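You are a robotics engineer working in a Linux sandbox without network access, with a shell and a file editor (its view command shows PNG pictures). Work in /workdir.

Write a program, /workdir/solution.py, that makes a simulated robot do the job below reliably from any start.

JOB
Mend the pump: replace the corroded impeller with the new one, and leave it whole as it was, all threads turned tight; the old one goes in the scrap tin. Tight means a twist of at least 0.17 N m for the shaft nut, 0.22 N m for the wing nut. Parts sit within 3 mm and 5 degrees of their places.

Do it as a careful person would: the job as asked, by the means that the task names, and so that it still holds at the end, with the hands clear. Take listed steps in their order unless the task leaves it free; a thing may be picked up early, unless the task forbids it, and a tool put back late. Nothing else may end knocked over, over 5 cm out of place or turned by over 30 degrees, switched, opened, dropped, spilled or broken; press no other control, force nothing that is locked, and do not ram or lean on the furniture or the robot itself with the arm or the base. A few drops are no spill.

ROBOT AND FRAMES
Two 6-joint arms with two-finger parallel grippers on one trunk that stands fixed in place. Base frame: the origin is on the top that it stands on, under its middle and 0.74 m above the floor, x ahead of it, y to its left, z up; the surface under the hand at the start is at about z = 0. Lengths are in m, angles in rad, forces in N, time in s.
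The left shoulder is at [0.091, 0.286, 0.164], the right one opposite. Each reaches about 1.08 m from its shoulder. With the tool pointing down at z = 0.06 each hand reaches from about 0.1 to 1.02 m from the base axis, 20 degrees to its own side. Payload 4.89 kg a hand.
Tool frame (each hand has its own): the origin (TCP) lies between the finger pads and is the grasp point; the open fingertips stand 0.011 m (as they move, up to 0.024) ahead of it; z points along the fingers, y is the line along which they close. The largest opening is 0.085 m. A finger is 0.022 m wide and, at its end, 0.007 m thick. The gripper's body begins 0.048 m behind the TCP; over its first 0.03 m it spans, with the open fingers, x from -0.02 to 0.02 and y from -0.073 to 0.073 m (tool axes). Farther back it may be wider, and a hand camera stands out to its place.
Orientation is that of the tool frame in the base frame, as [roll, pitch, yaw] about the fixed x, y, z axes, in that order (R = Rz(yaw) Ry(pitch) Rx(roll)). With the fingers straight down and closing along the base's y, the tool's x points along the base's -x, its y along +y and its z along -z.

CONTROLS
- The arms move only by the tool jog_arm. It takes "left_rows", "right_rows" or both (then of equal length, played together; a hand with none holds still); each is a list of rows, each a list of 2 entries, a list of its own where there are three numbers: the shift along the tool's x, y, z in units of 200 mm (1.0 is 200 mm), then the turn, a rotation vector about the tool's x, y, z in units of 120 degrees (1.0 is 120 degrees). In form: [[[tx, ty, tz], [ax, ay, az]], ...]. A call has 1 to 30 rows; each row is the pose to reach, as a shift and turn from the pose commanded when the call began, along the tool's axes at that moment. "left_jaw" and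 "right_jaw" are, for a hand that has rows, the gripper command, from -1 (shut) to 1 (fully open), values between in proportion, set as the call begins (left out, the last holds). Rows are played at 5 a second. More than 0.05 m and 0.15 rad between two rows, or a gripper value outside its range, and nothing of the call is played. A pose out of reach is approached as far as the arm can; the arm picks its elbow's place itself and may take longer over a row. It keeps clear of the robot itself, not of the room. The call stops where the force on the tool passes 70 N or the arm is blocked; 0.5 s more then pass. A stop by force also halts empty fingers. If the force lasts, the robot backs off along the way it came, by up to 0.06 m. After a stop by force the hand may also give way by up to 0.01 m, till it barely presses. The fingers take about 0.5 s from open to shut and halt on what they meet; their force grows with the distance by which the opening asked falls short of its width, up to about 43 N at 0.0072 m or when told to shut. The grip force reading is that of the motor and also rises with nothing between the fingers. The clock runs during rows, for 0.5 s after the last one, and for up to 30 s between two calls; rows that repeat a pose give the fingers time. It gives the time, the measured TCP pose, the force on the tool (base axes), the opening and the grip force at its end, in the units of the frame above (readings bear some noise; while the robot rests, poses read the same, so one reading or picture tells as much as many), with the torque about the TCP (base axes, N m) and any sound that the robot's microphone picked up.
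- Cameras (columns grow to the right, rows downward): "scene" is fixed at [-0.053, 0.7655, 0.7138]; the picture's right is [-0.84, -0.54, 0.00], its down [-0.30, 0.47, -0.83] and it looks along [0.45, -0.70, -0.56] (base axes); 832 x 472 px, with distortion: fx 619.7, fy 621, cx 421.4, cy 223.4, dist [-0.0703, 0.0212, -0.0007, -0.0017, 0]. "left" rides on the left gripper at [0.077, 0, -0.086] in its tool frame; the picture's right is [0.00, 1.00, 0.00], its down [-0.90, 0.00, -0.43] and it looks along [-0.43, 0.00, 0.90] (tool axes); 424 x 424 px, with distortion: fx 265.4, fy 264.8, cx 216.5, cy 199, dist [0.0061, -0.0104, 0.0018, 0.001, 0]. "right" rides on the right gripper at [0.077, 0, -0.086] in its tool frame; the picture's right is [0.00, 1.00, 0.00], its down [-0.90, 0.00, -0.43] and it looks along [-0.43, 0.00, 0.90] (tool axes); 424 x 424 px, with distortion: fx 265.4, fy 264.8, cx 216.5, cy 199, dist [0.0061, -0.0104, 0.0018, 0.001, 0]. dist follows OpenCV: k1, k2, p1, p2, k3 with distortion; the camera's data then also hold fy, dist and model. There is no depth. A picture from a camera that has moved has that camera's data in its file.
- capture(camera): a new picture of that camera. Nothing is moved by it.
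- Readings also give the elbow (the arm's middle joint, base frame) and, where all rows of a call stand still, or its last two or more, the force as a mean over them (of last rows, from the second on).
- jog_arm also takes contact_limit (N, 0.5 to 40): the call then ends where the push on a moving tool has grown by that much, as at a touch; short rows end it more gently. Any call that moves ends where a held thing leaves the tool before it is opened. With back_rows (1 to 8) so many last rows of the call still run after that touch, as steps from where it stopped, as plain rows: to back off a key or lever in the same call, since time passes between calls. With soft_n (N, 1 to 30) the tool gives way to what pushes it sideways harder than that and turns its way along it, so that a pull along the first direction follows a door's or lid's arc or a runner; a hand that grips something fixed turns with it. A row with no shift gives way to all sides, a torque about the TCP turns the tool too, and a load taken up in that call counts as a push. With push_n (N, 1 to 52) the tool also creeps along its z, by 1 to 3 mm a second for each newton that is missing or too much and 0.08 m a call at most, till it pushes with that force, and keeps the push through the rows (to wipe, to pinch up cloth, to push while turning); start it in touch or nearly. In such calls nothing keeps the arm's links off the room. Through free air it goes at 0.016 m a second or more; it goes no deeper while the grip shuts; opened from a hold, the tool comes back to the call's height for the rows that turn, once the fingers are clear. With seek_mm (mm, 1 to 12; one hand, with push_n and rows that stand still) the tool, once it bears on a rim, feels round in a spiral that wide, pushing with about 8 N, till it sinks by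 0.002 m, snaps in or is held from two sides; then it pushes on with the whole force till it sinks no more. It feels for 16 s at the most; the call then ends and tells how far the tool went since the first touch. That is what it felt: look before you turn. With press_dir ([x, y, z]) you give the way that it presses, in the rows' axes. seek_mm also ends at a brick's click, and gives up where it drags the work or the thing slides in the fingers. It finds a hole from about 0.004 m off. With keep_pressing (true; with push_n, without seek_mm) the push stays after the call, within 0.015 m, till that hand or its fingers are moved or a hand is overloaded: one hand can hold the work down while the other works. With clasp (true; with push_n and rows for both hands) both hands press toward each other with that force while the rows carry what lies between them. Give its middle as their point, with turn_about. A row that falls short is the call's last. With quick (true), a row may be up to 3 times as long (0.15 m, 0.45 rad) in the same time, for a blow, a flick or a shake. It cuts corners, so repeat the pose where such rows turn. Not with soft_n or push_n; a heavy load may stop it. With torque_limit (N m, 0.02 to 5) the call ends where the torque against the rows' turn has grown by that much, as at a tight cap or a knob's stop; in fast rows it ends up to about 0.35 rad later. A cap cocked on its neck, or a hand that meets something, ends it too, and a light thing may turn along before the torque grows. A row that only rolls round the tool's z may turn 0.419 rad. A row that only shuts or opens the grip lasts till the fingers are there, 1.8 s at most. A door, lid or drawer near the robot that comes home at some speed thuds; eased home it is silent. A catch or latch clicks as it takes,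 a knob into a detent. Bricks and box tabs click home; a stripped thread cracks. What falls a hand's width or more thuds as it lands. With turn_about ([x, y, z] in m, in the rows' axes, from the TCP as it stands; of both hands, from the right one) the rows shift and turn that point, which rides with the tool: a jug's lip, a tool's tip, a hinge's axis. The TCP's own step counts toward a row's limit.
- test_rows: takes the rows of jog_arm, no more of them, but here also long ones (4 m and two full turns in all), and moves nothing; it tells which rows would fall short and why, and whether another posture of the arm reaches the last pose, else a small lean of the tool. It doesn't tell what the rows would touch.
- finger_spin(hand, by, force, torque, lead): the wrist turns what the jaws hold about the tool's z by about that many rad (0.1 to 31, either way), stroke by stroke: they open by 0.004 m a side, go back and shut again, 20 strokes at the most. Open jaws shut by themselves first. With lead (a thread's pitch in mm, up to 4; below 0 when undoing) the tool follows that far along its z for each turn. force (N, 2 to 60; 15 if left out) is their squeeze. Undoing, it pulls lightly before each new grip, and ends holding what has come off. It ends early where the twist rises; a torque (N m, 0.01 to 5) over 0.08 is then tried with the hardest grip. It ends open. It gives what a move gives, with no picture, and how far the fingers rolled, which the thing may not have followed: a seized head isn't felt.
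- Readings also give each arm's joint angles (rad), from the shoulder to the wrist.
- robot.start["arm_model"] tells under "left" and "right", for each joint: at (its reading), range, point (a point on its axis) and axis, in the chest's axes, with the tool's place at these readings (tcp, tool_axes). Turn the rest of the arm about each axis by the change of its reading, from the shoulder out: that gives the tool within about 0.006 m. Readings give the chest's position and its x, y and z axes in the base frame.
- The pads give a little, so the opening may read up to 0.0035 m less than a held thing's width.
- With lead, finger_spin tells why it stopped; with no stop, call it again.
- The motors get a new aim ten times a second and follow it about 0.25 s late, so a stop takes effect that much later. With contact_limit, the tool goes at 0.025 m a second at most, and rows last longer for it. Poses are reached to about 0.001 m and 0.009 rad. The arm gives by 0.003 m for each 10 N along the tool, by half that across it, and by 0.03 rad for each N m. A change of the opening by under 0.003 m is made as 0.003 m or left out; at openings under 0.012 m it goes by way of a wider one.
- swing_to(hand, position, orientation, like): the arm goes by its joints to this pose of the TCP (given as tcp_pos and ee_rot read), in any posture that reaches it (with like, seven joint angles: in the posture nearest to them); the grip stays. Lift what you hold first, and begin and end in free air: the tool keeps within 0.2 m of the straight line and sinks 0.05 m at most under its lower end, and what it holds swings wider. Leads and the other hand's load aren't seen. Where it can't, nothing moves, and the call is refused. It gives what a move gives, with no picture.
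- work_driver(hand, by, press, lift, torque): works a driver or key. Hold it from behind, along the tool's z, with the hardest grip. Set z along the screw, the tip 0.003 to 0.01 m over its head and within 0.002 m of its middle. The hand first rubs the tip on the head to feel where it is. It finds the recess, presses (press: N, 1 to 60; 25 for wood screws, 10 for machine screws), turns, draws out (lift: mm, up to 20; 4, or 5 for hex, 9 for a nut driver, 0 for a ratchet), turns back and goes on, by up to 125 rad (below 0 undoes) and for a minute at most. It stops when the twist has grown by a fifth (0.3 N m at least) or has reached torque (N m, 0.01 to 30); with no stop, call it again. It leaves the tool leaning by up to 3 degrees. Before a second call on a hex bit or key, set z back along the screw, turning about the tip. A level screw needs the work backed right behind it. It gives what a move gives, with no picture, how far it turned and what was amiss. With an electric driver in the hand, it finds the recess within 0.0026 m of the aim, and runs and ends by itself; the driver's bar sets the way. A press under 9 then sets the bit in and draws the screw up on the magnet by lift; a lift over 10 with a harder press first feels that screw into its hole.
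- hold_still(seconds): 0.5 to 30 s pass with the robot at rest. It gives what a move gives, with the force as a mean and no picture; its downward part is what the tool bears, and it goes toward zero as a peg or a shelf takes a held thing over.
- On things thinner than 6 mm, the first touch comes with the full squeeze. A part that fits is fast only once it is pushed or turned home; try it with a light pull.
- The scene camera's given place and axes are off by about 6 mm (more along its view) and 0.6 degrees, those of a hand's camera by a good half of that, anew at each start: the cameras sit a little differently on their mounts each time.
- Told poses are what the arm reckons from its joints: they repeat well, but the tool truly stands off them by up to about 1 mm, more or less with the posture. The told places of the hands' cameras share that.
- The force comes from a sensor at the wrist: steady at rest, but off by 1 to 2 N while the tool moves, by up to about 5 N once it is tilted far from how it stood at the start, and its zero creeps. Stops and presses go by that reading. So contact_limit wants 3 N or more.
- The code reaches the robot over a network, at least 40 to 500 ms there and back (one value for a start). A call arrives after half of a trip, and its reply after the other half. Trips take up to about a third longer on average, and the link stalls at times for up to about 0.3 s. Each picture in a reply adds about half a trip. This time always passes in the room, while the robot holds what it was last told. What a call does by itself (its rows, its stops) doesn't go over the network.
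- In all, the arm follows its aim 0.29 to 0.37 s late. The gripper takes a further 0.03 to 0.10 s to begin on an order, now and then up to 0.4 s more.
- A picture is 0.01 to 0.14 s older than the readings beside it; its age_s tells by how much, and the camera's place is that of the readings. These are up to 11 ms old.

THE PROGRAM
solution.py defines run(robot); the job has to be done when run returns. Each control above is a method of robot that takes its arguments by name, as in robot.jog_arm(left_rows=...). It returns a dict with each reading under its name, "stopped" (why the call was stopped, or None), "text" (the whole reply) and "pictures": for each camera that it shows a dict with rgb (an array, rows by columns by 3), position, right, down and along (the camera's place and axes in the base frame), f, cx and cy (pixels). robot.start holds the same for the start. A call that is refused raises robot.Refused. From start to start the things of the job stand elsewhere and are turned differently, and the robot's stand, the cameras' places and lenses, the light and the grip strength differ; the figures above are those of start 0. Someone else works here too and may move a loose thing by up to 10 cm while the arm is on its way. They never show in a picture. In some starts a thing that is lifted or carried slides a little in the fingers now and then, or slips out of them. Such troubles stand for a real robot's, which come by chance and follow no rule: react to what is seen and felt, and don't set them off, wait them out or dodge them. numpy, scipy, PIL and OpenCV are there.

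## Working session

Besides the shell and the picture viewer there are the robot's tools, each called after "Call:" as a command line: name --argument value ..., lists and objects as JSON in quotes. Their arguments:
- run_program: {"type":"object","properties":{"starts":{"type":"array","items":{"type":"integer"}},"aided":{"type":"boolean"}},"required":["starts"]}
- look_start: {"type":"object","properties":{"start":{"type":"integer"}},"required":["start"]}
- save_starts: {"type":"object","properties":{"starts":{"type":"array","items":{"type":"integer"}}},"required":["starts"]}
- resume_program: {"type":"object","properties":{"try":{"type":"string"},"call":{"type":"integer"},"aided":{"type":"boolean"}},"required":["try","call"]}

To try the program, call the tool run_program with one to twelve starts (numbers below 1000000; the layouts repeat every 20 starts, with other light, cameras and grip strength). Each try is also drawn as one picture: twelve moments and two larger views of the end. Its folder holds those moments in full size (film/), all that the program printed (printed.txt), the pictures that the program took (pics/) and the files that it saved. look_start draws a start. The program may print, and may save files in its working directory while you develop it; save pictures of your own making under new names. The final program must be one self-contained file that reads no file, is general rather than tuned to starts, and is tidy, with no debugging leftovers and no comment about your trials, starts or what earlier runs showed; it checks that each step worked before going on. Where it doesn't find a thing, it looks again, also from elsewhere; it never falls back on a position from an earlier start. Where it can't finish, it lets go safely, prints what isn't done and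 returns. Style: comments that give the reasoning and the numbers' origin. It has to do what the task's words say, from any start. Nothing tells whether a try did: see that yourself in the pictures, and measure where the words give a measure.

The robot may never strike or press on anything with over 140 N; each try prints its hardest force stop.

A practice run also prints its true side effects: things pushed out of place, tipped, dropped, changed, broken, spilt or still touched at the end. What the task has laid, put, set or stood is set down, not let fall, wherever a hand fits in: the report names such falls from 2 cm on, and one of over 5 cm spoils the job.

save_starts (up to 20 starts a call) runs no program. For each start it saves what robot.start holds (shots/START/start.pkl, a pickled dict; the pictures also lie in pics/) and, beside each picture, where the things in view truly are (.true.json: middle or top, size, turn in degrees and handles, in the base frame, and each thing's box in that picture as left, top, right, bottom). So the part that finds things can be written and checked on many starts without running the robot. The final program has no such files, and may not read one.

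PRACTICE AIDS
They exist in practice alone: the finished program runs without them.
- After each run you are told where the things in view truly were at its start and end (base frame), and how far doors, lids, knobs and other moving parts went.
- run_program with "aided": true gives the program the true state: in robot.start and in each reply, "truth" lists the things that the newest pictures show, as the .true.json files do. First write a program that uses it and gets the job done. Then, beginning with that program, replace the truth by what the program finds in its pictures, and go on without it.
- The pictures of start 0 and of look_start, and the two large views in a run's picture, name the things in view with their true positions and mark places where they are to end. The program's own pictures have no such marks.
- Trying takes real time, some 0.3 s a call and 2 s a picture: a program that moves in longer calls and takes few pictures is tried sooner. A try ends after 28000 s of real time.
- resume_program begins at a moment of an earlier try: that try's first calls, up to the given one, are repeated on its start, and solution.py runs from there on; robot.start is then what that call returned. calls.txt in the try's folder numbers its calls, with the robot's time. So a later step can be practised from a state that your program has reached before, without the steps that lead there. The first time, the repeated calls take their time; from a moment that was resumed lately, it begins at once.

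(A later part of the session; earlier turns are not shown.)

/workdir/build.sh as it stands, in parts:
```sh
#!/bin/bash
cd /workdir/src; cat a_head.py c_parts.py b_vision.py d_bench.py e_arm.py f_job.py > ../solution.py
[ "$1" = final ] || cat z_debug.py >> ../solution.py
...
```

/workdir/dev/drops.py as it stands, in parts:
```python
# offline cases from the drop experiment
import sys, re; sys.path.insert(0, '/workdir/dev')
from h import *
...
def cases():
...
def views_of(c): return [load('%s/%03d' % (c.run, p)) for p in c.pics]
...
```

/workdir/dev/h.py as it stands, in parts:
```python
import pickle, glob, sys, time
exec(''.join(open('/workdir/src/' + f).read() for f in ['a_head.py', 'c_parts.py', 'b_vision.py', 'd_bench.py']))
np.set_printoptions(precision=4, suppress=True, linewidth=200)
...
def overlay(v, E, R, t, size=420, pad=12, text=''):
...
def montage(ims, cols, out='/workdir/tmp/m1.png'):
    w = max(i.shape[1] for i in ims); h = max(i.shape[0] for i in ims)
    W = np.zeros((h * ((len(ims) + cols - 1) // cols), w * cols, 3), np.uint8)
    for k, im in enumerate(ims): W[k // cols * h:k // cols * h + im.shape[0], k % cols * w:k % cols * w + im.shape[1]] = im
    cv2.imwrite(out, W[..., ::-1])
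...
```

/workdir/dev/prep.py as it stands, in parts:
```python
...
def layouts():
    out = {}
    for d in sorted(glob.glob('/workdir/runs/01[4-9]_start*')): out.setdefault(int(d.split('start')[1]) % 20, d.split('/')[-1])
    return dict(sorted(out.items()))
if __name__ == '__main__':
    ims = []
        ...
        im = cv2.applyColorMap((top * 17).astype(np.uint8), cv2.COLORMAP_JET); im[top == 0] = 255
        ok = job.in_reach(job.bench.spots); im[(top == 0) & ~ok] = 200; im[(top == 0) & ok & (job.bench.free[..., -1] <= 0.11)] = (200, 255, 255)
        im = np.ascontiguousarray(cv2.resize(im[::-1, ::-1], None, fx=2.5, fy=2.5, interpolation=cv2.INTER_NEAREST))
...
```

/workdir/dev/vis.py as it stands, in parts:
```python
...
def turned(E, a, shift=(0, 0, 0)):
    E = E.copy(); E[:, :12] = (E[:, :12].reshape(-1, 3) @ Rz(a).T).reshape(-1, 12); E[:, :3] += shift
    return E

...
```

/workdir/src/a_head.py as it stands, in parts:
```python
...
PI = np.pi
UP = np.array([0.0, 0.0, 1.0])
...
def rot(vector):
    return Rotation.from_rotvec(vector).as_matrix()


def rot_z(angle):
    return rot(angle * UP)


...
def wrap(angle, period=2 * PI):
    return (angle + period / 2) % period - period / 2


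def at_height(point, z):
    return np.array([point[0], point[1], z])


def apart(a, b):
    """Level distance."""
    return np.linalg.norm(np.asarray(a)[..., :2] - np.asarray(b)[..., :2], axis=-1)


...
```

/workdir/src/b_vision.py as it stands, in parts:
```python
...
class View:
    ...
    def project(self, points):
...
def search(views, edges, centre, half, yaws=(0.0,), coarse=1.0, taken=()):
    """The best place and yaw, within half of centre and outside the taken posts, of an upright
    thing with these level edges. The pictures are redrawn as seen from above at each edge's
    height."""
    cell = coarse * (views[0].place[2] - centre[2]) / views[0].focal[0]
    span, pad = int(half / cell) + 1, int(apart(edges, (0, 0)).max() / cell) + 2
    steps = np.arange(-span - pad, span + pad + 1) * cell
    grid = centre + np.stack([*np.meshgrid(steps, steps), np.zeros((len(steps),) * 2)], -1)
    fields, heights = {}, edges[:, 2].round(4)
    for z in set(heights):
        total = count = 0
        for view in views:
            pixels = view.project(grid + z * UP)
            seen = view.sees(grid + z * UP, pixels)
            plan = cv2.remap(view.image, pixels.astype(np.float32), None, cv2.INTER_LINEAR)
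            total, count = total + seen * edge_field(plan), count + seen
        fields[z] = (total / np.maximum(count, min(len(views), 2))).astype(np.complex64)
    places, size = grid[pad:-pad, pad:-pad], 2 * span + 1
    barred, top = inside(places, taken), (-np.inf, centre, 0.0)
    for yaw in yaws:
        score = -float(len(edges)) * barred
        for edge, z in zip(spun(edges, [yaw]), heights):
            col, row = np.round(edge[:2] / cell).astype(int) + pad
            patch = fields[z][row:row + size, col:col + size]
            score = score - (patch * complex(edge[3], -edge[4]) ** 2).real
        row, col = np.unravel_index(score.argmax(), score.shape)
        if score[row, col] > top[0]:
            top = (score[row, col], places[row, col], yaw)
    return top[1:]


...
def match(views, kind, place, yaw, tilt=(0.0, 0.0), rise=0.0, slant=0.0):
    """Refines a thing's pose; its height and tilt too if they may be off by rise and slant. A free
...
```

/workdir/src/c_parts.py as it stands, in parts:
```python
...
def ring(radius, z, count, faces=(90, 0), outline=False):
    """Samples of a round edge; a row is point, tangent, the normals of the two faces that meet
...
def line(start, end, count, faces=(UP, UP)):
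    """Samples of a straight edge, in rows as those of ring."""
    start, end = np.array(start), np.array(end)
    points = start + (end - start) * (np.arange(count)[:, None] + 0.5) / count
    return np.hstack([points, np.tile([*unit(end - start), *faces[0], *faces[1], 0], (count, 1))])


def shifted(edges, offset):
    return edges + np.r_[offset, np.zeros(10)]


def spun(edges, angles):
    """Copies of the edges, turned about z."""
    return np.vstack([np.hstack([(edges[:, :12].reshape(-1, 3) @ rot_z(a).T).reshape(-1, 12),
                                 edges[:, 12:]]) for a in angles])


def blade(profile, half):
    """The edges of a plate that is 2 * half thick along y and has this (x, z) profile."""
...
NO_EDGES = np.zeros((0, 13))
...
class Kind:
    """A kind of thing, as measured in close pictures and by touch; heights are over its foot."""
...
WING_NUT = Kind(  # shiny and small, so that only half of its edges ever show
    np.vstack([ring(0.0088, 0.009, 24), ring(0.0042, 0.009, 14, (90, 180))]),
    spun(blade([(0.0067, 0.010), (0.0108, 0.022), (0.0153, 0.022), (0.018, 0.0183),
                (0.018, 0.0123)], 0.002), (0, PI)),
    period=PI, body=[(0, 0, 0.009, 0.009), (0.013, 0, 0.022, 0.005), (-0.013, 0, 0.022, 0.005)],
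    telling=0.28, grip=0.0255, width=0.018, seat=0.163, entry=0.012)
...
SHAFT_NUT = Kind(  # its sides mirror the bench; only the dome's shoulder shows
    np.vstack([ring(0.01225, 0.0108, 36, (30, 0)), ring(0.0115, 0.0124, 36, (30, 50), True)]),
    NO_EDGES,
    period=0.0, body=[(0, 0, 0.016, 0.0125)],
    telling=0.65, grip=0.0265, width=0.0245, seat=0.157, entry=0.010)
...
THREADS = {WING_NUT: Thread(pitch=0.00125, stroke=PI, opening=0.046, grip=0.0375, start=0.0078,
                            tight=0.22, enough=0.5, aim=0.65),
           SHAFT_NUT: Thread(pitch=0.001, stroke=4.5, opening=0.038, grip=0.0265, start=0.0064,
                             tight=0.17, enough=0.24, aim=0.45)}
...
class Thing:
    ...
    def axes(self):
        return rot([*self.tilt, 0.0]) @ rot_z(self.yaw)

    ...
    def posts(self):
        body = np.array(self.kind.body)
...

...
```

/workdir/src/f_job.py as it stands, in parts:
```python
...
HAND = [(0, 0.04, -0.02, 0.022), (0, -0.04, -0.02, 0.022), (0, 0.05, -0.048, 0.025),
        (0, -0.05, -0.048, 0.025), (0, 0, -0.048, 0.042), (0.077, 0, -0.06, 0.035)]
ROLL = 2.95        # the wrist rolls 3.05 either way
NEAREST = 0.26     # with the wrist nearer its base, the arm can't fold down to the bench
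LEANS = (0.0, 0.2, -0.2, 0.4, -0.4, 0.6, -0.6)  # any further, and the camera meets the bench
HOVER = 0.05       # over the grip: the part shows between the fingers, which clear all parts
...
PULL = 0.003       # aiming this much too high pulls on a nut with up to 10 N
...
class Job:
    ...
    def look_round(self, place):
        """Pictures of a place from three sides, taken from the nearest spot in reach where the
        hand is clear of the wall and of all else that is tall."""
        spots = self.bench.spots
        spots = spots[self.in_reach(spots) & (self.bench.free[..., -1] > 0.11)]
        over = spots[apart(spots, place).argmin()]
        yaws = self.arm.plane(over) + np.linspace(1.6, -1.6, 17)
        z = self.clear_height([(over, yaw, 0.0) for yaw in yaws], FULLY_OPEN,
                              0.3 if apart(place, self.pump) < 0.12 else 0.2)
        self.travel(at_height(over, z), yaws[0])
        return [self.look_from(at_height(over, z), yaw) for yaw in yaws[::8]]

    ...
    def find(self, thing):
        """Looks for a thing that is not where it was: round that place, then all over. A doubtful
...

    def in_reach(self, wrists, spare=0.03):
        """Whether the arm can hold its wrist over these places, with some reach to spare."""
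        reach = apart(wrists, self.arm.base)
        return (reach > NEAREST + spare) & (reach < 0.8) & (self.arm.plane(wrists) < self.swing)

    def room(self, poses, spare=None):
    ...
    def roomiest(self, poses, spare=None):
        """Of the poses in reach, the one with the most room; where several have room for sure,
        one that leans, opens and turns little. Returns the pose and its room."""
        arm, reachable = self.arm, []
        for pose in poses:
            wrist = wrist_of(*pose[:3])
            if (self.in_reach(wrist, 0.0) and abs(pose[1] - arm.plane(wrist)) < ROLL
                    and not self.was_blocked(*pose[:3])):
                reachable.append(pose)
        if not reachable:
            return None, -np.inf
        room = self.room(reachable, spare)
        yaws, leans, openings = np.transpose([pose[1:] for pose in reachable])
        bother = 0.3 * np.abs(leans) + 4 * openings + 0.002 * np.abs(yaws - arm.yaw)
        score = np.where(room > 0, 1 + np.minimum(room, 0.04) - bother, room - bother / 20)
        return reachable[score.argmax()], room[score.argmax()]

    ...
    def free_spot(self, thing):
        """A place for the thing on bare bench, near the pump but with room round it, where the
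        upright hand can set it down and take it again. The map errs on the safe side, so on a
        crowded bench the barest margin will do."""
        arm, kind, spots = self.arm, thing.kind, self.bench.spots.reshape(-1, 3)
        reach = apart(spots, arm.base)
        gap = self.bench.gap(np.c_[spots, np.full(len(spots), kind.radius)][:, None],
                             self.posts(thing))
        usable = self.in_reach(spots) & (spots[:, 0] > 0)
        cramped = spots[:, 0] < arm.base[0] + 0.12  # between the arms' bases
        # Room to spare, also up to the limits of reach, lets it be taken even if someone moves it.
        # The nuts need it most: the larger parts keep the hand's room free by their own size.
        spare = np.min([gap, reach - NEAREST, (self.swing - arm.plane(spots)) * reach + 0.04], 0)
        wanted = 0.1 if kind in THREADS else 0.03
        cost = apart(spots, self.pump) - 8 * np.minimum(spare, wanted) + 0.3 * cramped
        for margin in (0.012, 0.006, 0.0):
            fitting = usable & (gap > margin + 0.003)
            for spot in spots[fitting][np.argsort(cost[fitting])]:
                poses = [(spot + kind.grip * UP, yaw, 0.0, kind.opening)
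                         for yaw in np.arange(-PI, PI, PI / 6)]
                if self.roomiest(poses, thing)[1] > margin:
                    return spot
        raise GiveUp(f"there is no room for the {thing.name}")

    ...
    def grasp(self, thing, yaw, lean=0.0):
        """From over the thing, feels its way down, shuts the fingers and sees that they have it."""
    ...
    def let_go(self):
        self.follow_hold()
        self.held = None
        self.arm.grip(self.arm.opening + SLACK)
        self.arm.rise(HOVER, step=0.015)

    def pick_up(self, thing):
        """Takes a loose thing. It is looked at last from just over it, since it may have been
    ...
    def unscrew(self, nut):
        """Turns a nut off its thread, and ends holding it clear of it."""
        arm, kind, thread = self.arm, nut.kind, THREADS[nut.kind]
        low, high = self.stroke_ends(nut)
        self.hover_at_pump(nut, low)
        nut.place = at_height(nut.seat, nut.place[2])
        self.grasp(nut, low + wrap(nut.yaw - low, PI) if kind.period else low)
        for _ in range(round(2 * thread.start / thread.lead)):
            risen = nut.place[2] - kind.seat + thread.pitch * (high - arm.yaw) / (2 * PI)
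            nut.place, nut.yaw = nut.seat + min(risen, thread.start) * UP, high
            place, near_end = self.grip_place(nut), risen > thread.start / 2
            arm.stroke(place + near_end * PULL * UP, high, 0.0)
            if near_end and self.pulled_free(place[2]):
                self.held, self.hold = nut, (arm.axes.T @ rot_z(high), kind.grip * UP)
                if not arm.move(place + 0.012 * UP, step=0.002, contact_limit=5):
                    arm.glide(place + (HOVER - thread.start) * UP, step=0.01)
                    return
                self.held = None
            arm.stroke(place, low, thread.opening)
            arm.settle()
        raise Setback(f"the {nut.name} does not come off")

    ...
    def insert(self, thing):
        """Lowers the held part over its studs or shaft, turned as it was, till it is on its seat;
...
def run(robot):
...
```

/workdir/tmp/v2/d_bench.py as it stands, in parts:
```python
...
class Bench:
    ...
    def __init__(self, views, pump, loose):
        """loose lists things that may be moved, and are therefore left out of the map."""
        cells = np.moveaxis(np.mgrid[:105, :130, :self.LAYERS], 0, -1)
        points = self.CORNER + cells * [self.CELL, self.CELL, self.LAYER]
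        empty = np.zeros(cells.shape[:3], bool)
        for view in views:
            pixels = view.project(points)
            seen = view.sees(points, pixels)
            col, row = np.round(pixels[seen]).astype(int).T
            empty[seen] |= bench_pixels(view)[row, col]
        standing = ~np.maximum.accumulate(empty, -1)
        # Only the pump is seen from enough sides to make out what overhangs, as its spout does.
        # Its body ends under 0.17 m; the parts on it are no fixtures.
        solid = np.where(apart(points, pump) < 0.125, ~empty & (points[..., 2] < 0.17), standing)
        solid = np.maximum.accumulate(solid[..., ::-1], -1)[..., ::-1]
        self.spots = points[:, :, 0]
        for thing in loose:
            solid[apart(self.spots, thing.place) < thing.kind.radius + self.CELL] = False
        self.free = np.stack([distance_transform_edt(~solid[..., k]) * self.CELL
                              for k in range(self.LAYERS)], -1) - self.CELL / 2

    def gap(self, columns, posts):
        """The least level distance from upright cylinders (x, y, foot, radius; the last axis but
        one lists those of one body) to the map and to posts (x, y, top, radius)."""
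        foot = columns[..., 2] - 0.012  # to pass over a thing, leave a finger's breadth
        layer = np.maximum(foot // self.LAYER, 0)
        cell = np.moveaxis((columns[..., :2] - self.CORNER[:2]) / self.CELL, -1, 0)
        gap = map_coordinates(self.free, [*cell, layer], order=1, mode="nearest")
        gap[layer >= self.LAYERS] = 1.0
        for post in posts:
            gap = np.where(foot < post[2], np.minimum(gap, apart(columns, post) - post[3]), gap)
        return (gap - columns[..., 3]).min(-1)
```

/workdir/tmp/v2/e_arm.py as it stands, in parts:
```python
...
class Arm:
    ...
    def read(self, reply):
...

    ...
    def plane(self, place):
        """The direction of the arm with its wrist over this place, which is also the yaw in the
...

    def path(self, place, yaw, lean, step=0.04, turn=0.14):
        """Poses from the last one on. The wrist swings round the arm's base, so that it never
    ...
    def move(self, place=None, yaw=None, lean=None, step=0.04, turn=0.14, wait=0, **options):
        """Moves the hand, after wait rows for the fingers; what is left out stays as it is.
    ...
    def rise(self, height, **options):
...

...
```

```bash
cd /workdir; cat > dev/ed.py <<'E'
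def sub(p, old, new):
    p = '/workdir/src/' + p
    s=open(p).read(); assert s.count(old)==1, (p, old, s.count(old)); open(p,'w').write(s.replace(old,new))
E
python - <<'E'
import sys; sys.path.insert(0,'dev')
from ed import sub
sub('c_parts.py', "body=[(0, 0, 0.009, 0.009), (0.013", "body=[(0, 0, 0.022, 0.009), (0.013")
sub('d_bench.py', '''        self.spots = points[:, :, 0]
        for thing in loose:
            solid[apart(self.spots, thing.place) < thing.kind.radius + self.CELL] = False
''', '''        for thing in loose:
            solid[apart(points, thing.place) < thing.kind.radius + self.CELL] = False
        self.spots = points[:, :, 0].reshape(-1, 3)
''')
sub('d_bench.py', '''        return (gap - columns[..., 3]).min(-1)
''', '''        return (gap - columns[..., 3]).min(-1)

    def clearance(self, z, posts):
        """The gap round each spot, at this height over it."""
        return self.gap(np.c_[self.spots + z * UP, np.zeros(len(self.spots))][:, None], posts)
''')
sub('f_job.py', '''ROLL = 2.95        # the wrist rolls 3.05 either way
NEAREST = 0.26     # with the wrist nearer its base, the arm can't fold down to the bench
''', '''# The wrist's distance from the arm's base. Any nearer, the arm can't fold down to the bench.
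REACH = (0.26, 0.82)
EASY_REACH = (0.29, 0.72)  # leaves some to spare, and lets the hand rise to the survey's height
ROLL = 2.95        # the wrist rolls 3.05 either way
''')
sub('f_job.py', '''        spots = spots[self.in_reach(spots) & (self.bench.free[..., -1] > 0.11)]
''', '''        spots = spots[self.in_reach(spots) & (self.bench.clearance(0.3, self.fixtures) > 0.11)]
''')
sub('f_job.py', '''    def in_reach(self, wrists, spare=0.03):
        """Whether the arm can hold its wrist over these places, with some reach to spare."""
        reach = apart(wrists, self.arm.base)
        return (reach > NEAREST + spare) & (reach < 0.8) & (self.arm.plane(wrists) < self.swing)
''', '''    def in_reach(self, wrists, limits=EASY_REACH):
        """Whether the arm can hold its wrist over these places."""
        reach = apart(wrists, self.arm.base)
        return (reach > limits[0]) & (reach < limits[1]) & (self.arm.plane(wrists) < self.swing)
''')
sub('f_job.py', "self.in_reach(wrist, 0.0)", "self.in_reach(wrist, REACH)")
sub('f_job.py', '''        arm, kind, spots = self.arm, thing.kind, self.bench.spots.reshape(-1, 3)
        reach = apart(spots, arm.base)
        gap = self.bench.gap(np.c_[spots, np.full(len(spots), kind.radius)][:, None],
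                             self.posts(thing))
''', '''        arm, kind, spots = self.arm, thing.kind, self.bench.spots
        reach = apart(spots, arm.base)
        gap = self.bench.clearance(0.0, self.posts(thing)) - kind.radius
''')
sub('f_job.py', "reach - NEAREST,", "reach - REACH[0],")
sub('f_job.py', '''        self.grasp(nut, low + wrap(nut.yaw - low, PI) if kind.period else low)
''', '''        self.grasp(nut, low + wrap(nut.yaw - low, PI) if kind.period else low)
        if nut.place[2] > kind.seat + thread.start / 2:  # fallen back on, it may jam unless lifted
            arm.move(arm.aim + PULL * UP, step=0.001)
''')
sub('f_job.py', '''        arm.rise(HOVER, step=0.015)
        self.find(thing)
''', '''        if arm.aim[2] < 0.3:
            arm.rise(HOVER, step=0.015)
        self.find(thing)
''')
E
./build.sh; awk 'length>100{print FILENAME": "FNR": "length}' src/[a-f]*.py; sed -i 's/ok = job.in_reach(job.bench.spots);/ok = job.in_reach(job.bench.spots).reshape(105, 130);/; s/(job.bench.free\[..., -1\] <= 0.11)/(job.bench.clearance(0.3, job.fixtures).reshape(105, 130) <= 0.11)/; s#01\[4-9\]_start#01[4-8]_start#' dev/prep.py; tail -3 dev/prep.py; time python dev/prep.py
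```

```text
1439 ../solution.py
        cv2.putText(im, str(k), (5, 20), 0, 0.7, (255, 255, 255), 2); ims.append(im)
    ims += [ims[0] * 0] * (-len(ims) % 5)
    cv2.imwrite('/workdir/tmp/m1.png', np.vstack([np.hstack(ims[k:k + 5]) for k in range(0, len(ims), 5)]))
0 014_start20 new [ 0.265 -0.031] lean 0.0 room 0.040 upright 0.040 spot [ 0.27 -0.01  0.  ] parts [np.float64(0.068), np.float64(0.09), np.float64(0.102), np.float64(0.079), np.float64(0.03), np.float64(0.083)]
1 014_start21 new [ 0.191 -0.122] lean 0.0 room 0.044 upright 0.044 spot [ 0.22 -0.11  0.  ] parts [np.float64(0.073), np.float64(0.065), np.float64(0.09), np.float64(0.025), np.float64(0.042), np.float64(0.086)]
2 015_start42 new [0.203 0.096] lean 0.0 room 0.020 upright 0.020 spot [0.18 0.1  0.  ] parts [np.float64(0.089), np.float64(0.05), np.float64(0.101), np.float64(0.052), np.float64(0.016), np.float64(0.097)]
3 014_start23 new [ 0.137 -0.023] lean 0.0 room 0.037 upright 0.037 spot [ 0.27 -0.01  0.  ] parts [np.float64(0.095), np.float64(0.054), np.float64(0.095), np.float64(0.051), np.float64(0.04), np.float64(0.041)]
4 014_start24 new [0.392 0.001] lean 0.0 room 0.011 upright 0.011 spot [ 0.32 -0.01  0.  ] parts [np.float64(0.05), np.float64(0.044), np.float64(0.076), np.float64(0.044), np.float64(0.021), np.float64(0.052)]
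5 017_start65 new [0.203 0.252] lean 0.4 room 0.012 upright -inf spot [0.47 0.26 0.  ] parts [np.float64(0.095), np.float64(0.101), np.float64(0.075), np.float64(0.05), np.float64(0.037), np.float64(0.045)]
6 014_start26 new [ 0.316 -0.064] lean 0.0 room 0.027 upright 0.027 spot [ 0.27 -0.06  0.  ] parts [np.float64(0.094), np.float64(0.075), np.float64(0.101), np.float64(0.038), np.float64(0.042), np.float64(0.042)]
7 015_start47 new [0.341 0.016] lean 0.0 room 0.002 upright 0.002 spot [ 0.34 -0.01  0.  ] parts [np.float64(0.076), np.float64(0.102), np.float64(0.102), np.float64(0.044), np.float64(0.033), np.float64(0.042)]
8 014_start28 new [ 0.301 -0.103] lean 0.0 room 0.033 upright 0.033 spot [ 0.34 -0.06  0.  ] parts [np.float64(0.046), np.float64(0.093), np.float64(0.065), np.float64(0.073), np.float64(0.04), np.float64(0.051)]
9 015_start49 new [0.497 0.146] lean 0.0 room 0.030 upright 0.030 spot [ 0.32 -0.01  0.  ] parts [np.float64(0.061), np.float64(0.068), np.float64(0.085), np.float64(0.044), np.float64(0.012), np.float64(0.064)]
10 015_start50 new [0.357 0.048] lean -0.2 room 0.004 upright -0.003 spot [0.33 0.3  0.  ] parts [np.float64(0.09), np.float64(0.066), np.float64(0.065), np.float64(0.044), np.float64(0.021), np.float64(0.103)]
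11 014_start31 new [0.019 0.112] lean 0.0 room 0.031 upright 0.031 spot [0.08 0.12 0.  ] parts [np.float64(0.011), np.float64(0.015), np.float64(0.005), np.float64(0.026), np.float64(0.041), np.float64(0.017)]
12 016_start72 new [ 0.147 -0.009] lean 0.0 room 0.017 upright 0.017 spot [0.47 0.12 0.  ] parts [np.float64(0.042), np.float64(0.035), np.float64(0.042), np.float64(0.079), np.float64(0.034), np.float64(0.038)]
13 014_start33 new [ 0.329 -0.003] lean 0.0 room 0.017 upright 0.017 spot [ 0.34 -0.01  0.  ] parts [np.float64(0.084), np.float64(0.104), np.float64(0.03), np.float64(0.044), np.float64(0.036), np.float64(0.042)]
14 014_start34 new [0.395 0.25 ] lean 0.0 room 0.033 upright 0.033 spot [0.34 0.26 0.  ] parts [np.float64(0.091), np.float64(0.101), np.float64(0.085), np.float64(0.077), np.float64(0.043), np.float64(0.081)]
15 014_start35 new [ 0.135 -0.048] lean 0.0 room 0.033 upright 0.033 spot [ 0.18 -0.04  0.  ] parts [np.float64(0.094), np.float64(0.067), np.float64(0.096), np.float64(0.035), np.float64(0.045), np.float64(0.089)]
16 015_start56 new [ 0.308 -0.056] lean 0.0 room 0.018 upright 0.018 spot [ 0.27 -0.01  0.  ] parts [np.float64(0.094), np.float64(0.073), np.float64(0.097), np.float64(0.044), np.float64(0.041), np.float64(0.014)]
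17 014_start37 new [ 0.207 -0.032] lean 0.0 room 0.038 upright 0.038 spot [ 0.26 -0.01  0.  ] parts [np.float64(0.097), np.float64(0.091), np.float64(0.097), np.float64(0.042), np.float64(0.025), np.float64(0.044)]
18 017_start78 new [0.111 0.092] lean 0.0 room 0.041 upright 0.041 spot [ 0.27 -0.01  0.  ] parts [np.float64(0.094), np.float64(0.075), np.float64(0.09), np.float64(0.044), np.float64(0.044), np.float64(0.052)]
19 014_start39 new [ 0.127 -0.013] lean 0.0 room 0.016 upright 0.016 spot [0.48 0.16 0.  ] parts [np.float64(0.03), np.float64(0.035), np.float64(0.03), np.float64(0.072), np.float64(0.032), np.float64(0.017)]
real	1m27.989s
user	1m24.518s
sys	0m1.957s
```

View /workdir/tmp/m1.png

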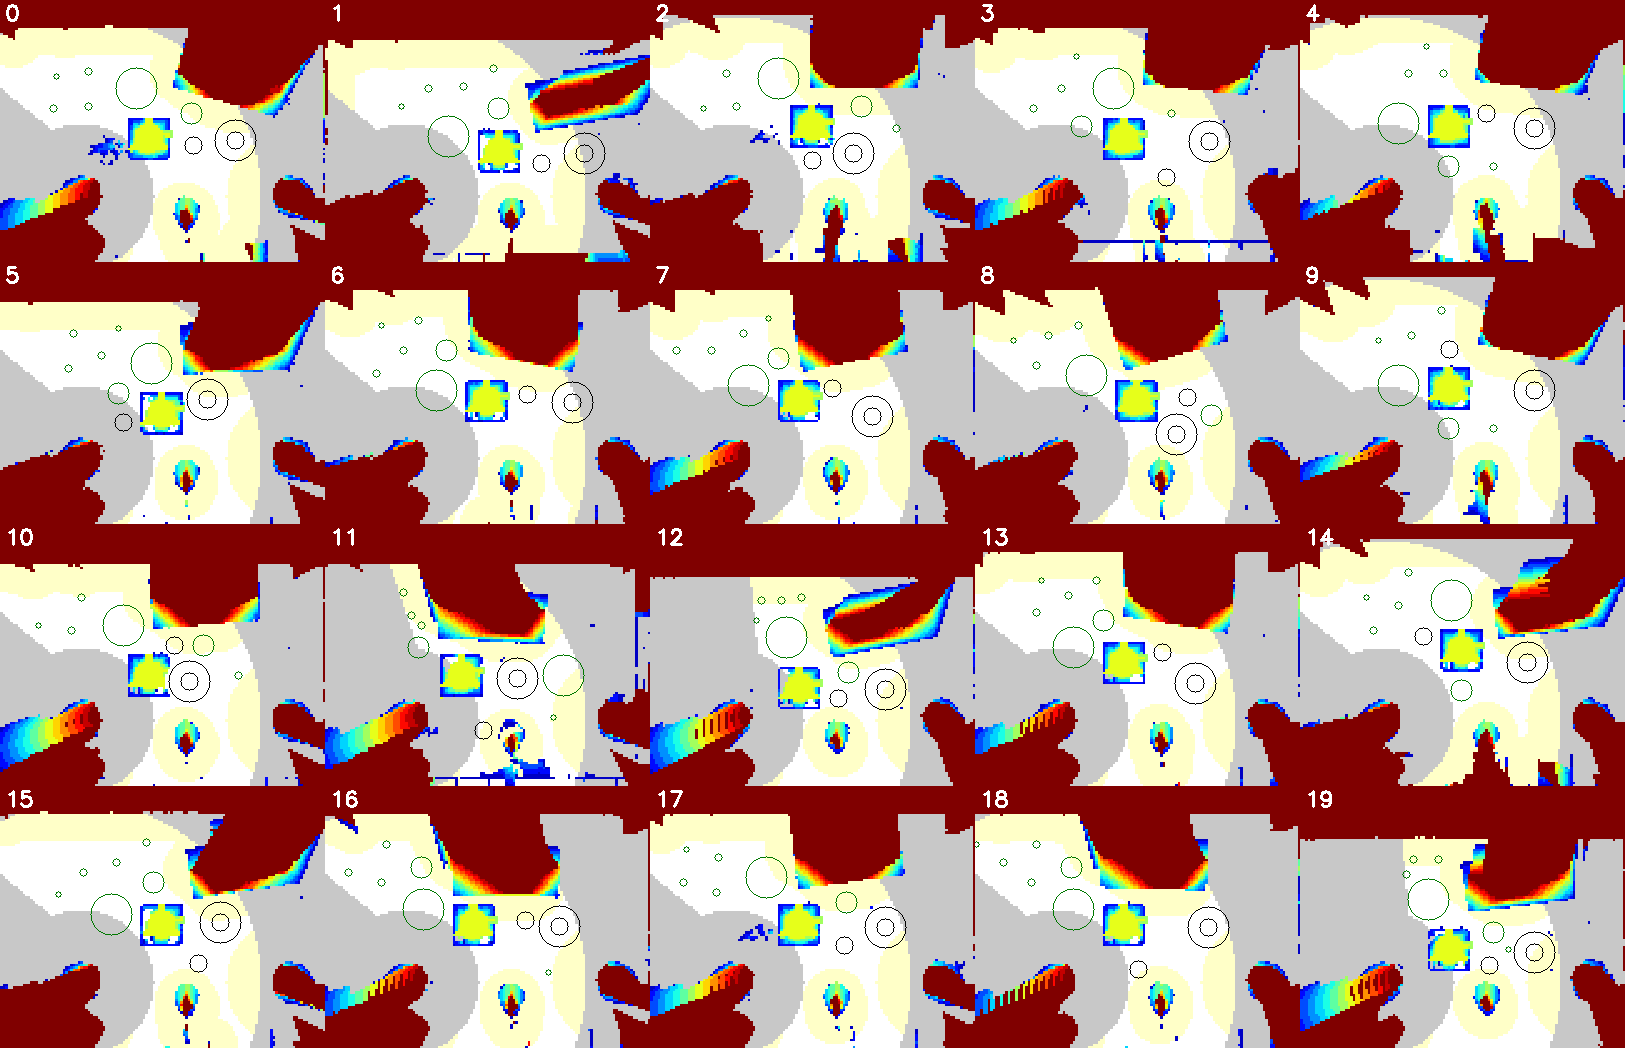

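```bash
cd /workdir; python - <<'E'
import glob,re
n=0
for f in sorted(glob.glob('runs/0*_start*/log.txt')):
    L=open(f).read().split('\n'); 
    if len(L)<300: continue
    n+=1; name=''; op=''
    for i,l in enumerate(L):
        m=re.match(r'> (\w+) <(.*?) \[',l)
        if m: name=m[2]; op=m[1]
        if 'STOP the held thing left' in l:
            m=re.search(r'\} \[(.*?)\]',l); h=re.search(r'IN-HAND (.*)',l)
            print(f[5:-8], name, op, m[1], h and h[1])
print(n,'runs')
E
```

```text
52 runs
```

```bash
cd /workdir; ls runs | sed 's/_start.*//' | uniq -c | tr '\n' ' '; grep -h 'held thing' runs/017_start74/log.txt | head -1 | cut -c1-300; python - <<'E'
import glob,re
n=0
for f in sorted(glob.glob('runs/0*_start*/log.txt')):
    L=open(f).read().split('\n'); 
    if len(L)<300: continue
    n+=1; name=''; op=''
    for i,l in enumerate(L):
        m=re.match(r'> (\w+) <(.*?) \[',l)
        if m: name=m[2]; op=m[1]
        if l.startswith('#') and 'held thing left' in l:
            m=re.search(r'\} \[(.*?)\]',l); h=re.search(r'IN-HAND (.*)',l)
            print(f[5:-8], name, op, m and m[1], h and h[1])
print(n,'runs')
E
```

```text
      1 002       1 003       1 004       3 005       1 006       2 007       4 008       1 009       1 010       1 011      12 012      12 013      12 014      12 015       2 016      12 017       8 018       1 019 #271 t=605.5 l r7 {} [0.6807 0.0099 0.279 ] y-0.901 F [-0.1 -0.1 -1. ] Tz -0.01 w 0.0 g 25.0 STOP row 7 (left hand): the held thing left the tool; the comman TEXT ['heard: thud'] TRUE-IN-HAND [   1.7 -178.4  282. ] tilt 117 yaw 7
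014_start24 shaft nut grasp 0.3002 0.0102 0.075  [ 0.9  3.2 75. ] tilt 0 yaw 138
014_start39 new impeller insert  0.0873 -0.0642  0.2503 [  7.1 -69.1 249.5] tilt 27 yaw 141
015_start47 cover grasp 0.2904 0.1503 0.2403 [ 0.  -0.6 85.3] tilt 0 yaw -62
015_start57 new impeller grasp  0.2694 -0.0094  0.0891 [ 4.4 -6.8 89.1] tilt 0 yaw -80
015_start57 diffuser plate grasp 0.4909 0.2585 0.0965 [ 1.2  2.4 96.5] tilt 0 yaw -46
016_start70 diffuser plate grasp  0.3501 -0.0705  0.0831 [-0.3 -0.6 83.1] tilt 0 yaw -60
017_start60 new impeller grasp  0.264  -0.03    0.0885 [ 0.6  0.4 88.5] tilt 0 yaw 79
017_start66 wing nut 3 run_down 0.2527 0.0358 0.2073 None
017_start68 wing nut 1 insert  0.3623 -0.0557  0.2256 [ -3.6 -27.  225.6] tilt 0 yaw -154
017_start74 shaft nut insert 0.6807 0.0099 0.279  [   1.7 -178.4  282. ] tilt 117 yaw 7
018_start80 wing nut 1 insert 0.4609 0.292  0.2261 [  9.   13.5 226.2] tilt 0 yaw -22
018_start82 shaft nut grasp 0.3393 0.1001 0.2333 [ -2.2  29.9 101.1] tilt 148 yaw -2
018_start87 new impeller grasp 0.3238 0.0151 0.0906 [29.7 -0.9 85.8] tilt 0 yaw 56
018_start89 new impeller insert 0.5015 0.1374 0.2511 [  0.4   7.6 252.1] tilt 2 yaw 71
018_start89 new impeller insert 0.4627 0.13   0.2516 [  7.4   7.  240.6] tilt 0 yaw 81
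52 runs
```

```bash
cd /workdir; cat dev/drops.py; cat > dev/lying.py <<'E'
import sys; sys.path.insert(0,'/workdir/dev')
from drops import *
C = [c for c in cases() if c.kind in THREADS and c.tilt > 60 and c.c[2] < 0.03]
if __name__ == '__main__':
    ims = []
    for c in C:
        V = views_of(c); print(c.run, c.name, c.tilt, c.yaw, c.c)
        for v in V[3:]:
            p = v.project(c.c).round().astype(int); im = np.pad(v.rgb, ((40, 40), (40, 40), (0, 0)))[p[1] + 10:p[1] + 70, p[0] + 10:p[0] + 70]
            im = cv2.resize(im, (200, 200), interpolation=cv2.INTER_CUBIC); cv2.putText(im, '%s %d' % (c.run[-2:], c.tilt), (2, 12), 0, 0.45, (255, 255, 255)); ims.append(im)
    montage(ims, 6)
E
python dev/lying.py
```

```text
# offline cases from the drop experiment
import sys, re; sys.path.insert(0, '/workdir/dev')
from h import *
KINDS = {'wing nut': WING_NUT, 'cover': COVER, 'pump cover': COVER, 'diffuser plate': DIFFUSER, 'shaft nut': SHAFT_NUT, 'new impeller': IMPELLER, 'corroded impeller': IMPELLER}
def cases():
    out = []
    for f in sorted(glob.glob('/workdir/runs/015_start*/log.txt')):
        run = f.split('/')[-2]
        for l in open(f):
            if l.startswith('PUMP'): pump = np.array(re.search(r'\[(.*?)\]', l)[1].split(), float)
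            m = re.match(r'DROP (.*?) from \[(.*?)\] rel .* pics (\[.*?\]) (\(.*\))', l)
            if m:
                c, _, tilt, _, yaw, ft = eval(m[4]); name = m[1].rstrip(' 123')
                out.append(SimpleNamespace(run=run, name=name, kind=KINDS[name], at=np.array(m[2].split(), float), pics=eval(m[3]), c=np.array(c), tilt=tilt, yaw=yaw, foot=ft[0], pump=pump))
    return out
def views_of(c): return [load('%s/%03d' % (c.run, p)) for p in c.pics]
def others_of(c, V):
    out = []
    for v in V:
        for t in v.truth or []:
            if t['name'] in KINDS and 'centre' in t:
                p = np.array(t['centre'], float)
                if np.linalg.norm(p - c.c) < 0.003 and KINDS[t['name']] is c.kind: continue
                if t['name'] == 'pump cover': p = p - 0.014 * heading(np.radians(t['yaw'] + 90))
                p[2] = t['foot_top_z'][0]
                if not any(o.name == t['name'] and np.linalg.norm(o.place - p) < 0.004 for o in out): out.append(Thing(t['name'], KINDS[t['name']], p, np.radians(t['yaw'])))
    return out
015_start41 wing nut 118 -65.0 [0.36  0.118 0.007]
015_start41 shaft nut 90 154.0 [0.413 0.286 0.013]
015_start42 wing nut 118 -34.0 [0.544 0.364 0.007]
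015_start44 wing nut 90 21.0 [0.186 0.084 0.009]
015_start44 wing nut 118 160.0 [0.366 0.393 0.007]
015_start49 wing nut 90 -105.0 [0.478 0.398 0.009]
015_start49 wing nut 118 73.0 [0.58  0.201 0.007]
015_start50 wing nut 90 48.0 [0.338 0.122 0.009]
015_start53 wing nut 118 178.0 [0.594 0.379 0.007]
```

View /workdir/tmp/m1.png

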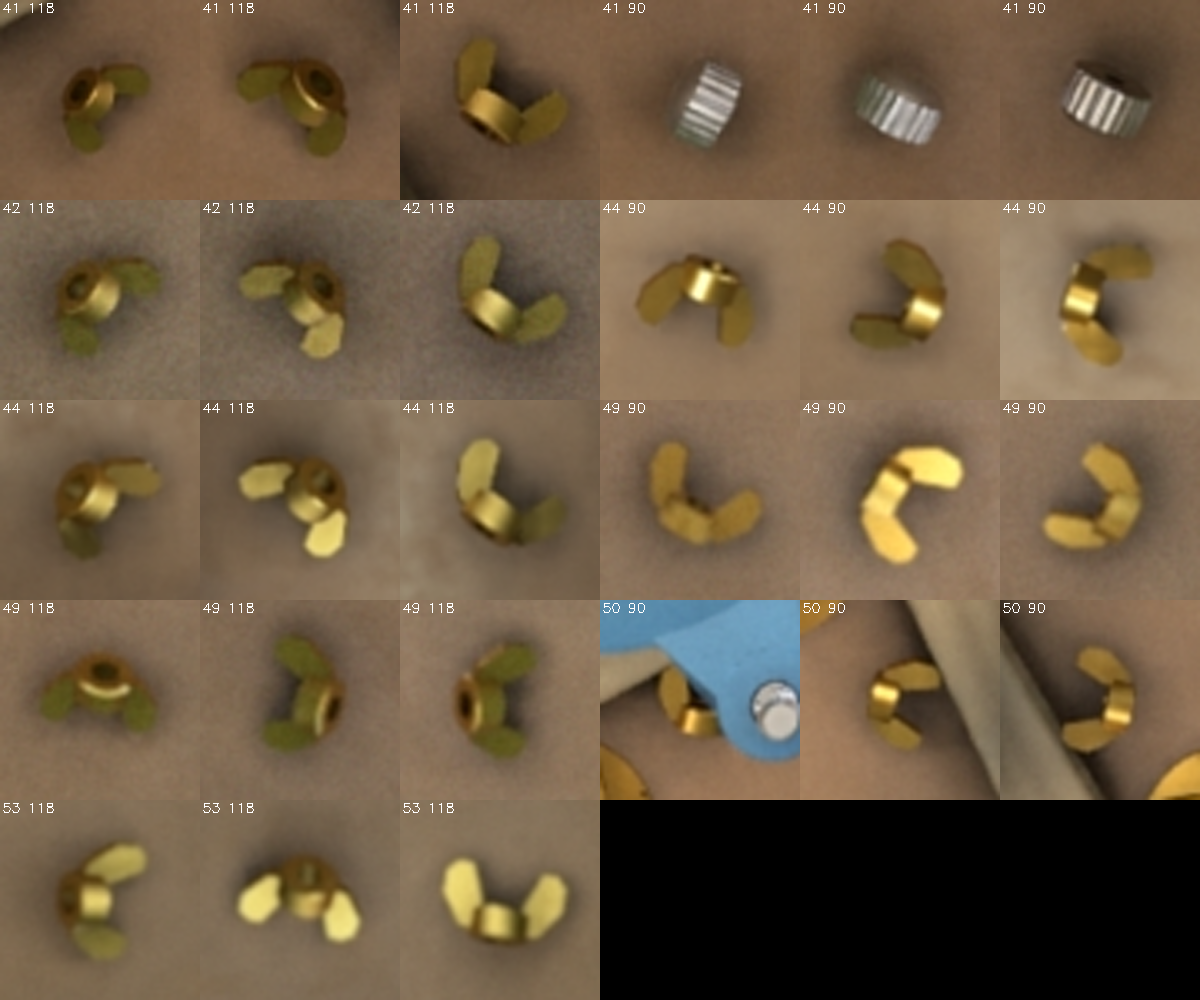

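```bash
cd /workdir; mkdir -p tmp/v3 && cp src/*.py tmp/v3/; python - <<'E'
import sys; sys.path.insert(0,'dev')
from ed import sub
sub('b_vision.py', '''    fields, heights = {}, edges[:, 2].round(4)
    for z in set(heights):
        total = count = 0
''', '''    fields, levels = {}, edges[:, 2] // 0.003
    for level in set(levels):
        z, total, count = edges[levels == level, 2].mean(), 0, 0
''')
sub('b_vision.py', "        fields[z] = (total", "        fields[level] = (total")
sub('b_vision.py', "for edge, z in zip(spun(edges, [yaw]), heights):", "for edge, level in zip(spun(edges, [yaw]), levels):")
sub('b_vision.py', "patch = fields[z][row", "patch = fields[level][row")
sub('c_parts.py', '''def spun(edges, angles):
    """Copies of the edges, turned about z."""
    return np.vstack([np.hstack([(edges[:, :12].reshape(-1, 3) @ rot_z(a).T).reshape(-1, 12),
                                 edges[:, 12:]]) for a in angles])
''', '''def turned(edges, axes):
    return np.c_[(edges[:, :12].reshape(-1, 3) @ axes.T).reshape(-1, 12), edges[:, 12]]


def spun(edges, angles):
    """Copies of the edges, turned about z."""
    return np.vstack([turned(edges, rot_z(angle)) for angle in angles])
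''')
E
cat > dev/lying2.py <<'E'
import sys; sys.path.insert(0,'/workdir/dev')
from lying import *
WING_SIDE = np.vstack([ring(0.0088, 0.009, 24), ring(0.0088, 0.0, 24, (-90, 0)), ring(0.0036, 0.0, 14, (-90, 180)),
    spun(blade([(0.0067, 0.010), (0.0108, 0.022), (0.0153, 0.022), (0.018, 0.0183), (0.018, 0.0123), (0.0135, 0.005), (0.0088, 0.002)], 0.002), (PI / 2, -PI / 2))])
SHAFT_SIDE = np.vstack([ring(0.01225, 0.0108, 36, (30, 0)), ring(0.01225, 0.0, 36, (-90, 0)), ring(0.0045, 0.0, 16, (-90, 180)),
    spun(line((0.01225, 0, 0.001), (0.01225, 0, 0.01), 4, ((1, 0.3, 0), (1, -0.3, 0))), np.arange(24) * PI / 12)])
def lying(nut, edges, tilt, pinch):
    edges = turned(shifted(edges, -pinch * UP), rot([0, -tilt, 0]))
    edges = shifted(edges, -edges[:, 2].min() * UP)
    return Kind(edges[edges[:, [8, 11]].max(1) > -0.3], NO_EDGES, 2 * PI, [(0, 0, 0.02, 0.018)])
L = {WING_NUT: [lying(WING_NUT, WING_SIDE, np.radians(t), 0.014) for t in (90, 118)], SHAFT_NUT: [lying(SHAFT_NUT, SHAFT_SIDE, np.radians(t), 0.006) for t in (90, 117)]}
def loc(kind, V, centre, half, taken=()):
    g = search(V, kind.outline, at_height(centre, 0), half, np.arange(0, 2 * PI, 0.2), taken=taken)
    return match(V, kind, *g)
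if __name__ == '__main__':
    ims = []
    for c in C:
        V = views_of(c); R = []
        for k in L[c.kind]:
            t0 = time.time(); m = loc(k, V[3:], c.c, 0.04); f = loc(k, V[:3], c.at, 0.16); R.append((m.score, m, k))
            print(c.run, c.name, c.tilt, 'close %.2f' % m.score, np.round((m.place - c.c)[:2] * 1000), '%.0f' % wrap(np.degrees(m.yaw) - c.yaw, 360), 'far %.2f' % f.score, np.round((f.place - c.c)[:2] * 1000), '%.0fs' % (time.time() - t0))
        _, m, k = max(R, key=lambda r: r[0])
        for v in V[3:]: ims.append(overlay(v, k.edges, rot_z(m.yaw), m.place, 260, 6))
    montage(ims, 6)
E
python dev/lying2.py
```

```text
015_start41 wing nut 118 close 0.38 [1. 1.] -91 far 0.36 [2. 0.] 1s
015_start41 wing nut 118 close 0.59 [3. 1.] -90 far 0.55 [3. 1.] 1s
015_start41 shaft nut 90 close 0.57 [1. 2.] 91 far 0.50 [1. 1.] 1s
015_start41 shaft nut 90 close 0.45 [2. 5.] -86 far 0.28 [ 10. 161.] 1s
015_start42 wing nut 118 close 0.35 [2. 3.] -86 far 0.34 [1. 2.] 1s
015_start42 wing nut 118 close 0.58 [2. 2.] -90 far 0.49 [2. 2.] 1s
015_start44 wing nut 90 close 0.52 [ 1. -3.] 90 far 0.36 [6. 9.] 1s
015_start44 wing nut 90 close 0.38 [ 1. -0.] 75 far 0.34 [5. 4.] 1s
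015_start44 wing nut 118 close 0.34 [2. 3.] 90 far 0.41 [ 149. -247.] 1s
015_start44 wing nut 118 close 0.54 [2. 2.] 90 far 0.40 [ 146. -251.] 1s
015_start49 wing nut 90 close 0.63 [-4.  0.] 89 far 0.64 [-4. -0.] 1s
015_start49 wing nut 90 close 0.50 [-3.  0.] 86 far 0.40 [-2. -0.] 1s
015_start49 wing nut 118 close 0.44 [ 1. -1.] 88 far 0.50 [ 2. -2.] 1s
015_start49 wing nut 118 close 0.53 [ 1. -1.] 90 far 0.58 [ 1. -1.] 1s
015_start50 wing nut 90 close 0.41 [-2.  2.] -91 far 0.45 [-2.  3.] 1s
015_start50 wing nut 90 close 0.28 [1. 3.] -73 far 0.36 [-2.  2.] 1s
015_start53 wing nut 118 close 0.40 [0. 3.] 88 far 0.36 [-1.  1.] 1s
015_start53 wing nut 118 close 0.58 [0. 2.] 90 far 0.48 [1. 3.] 1s
```

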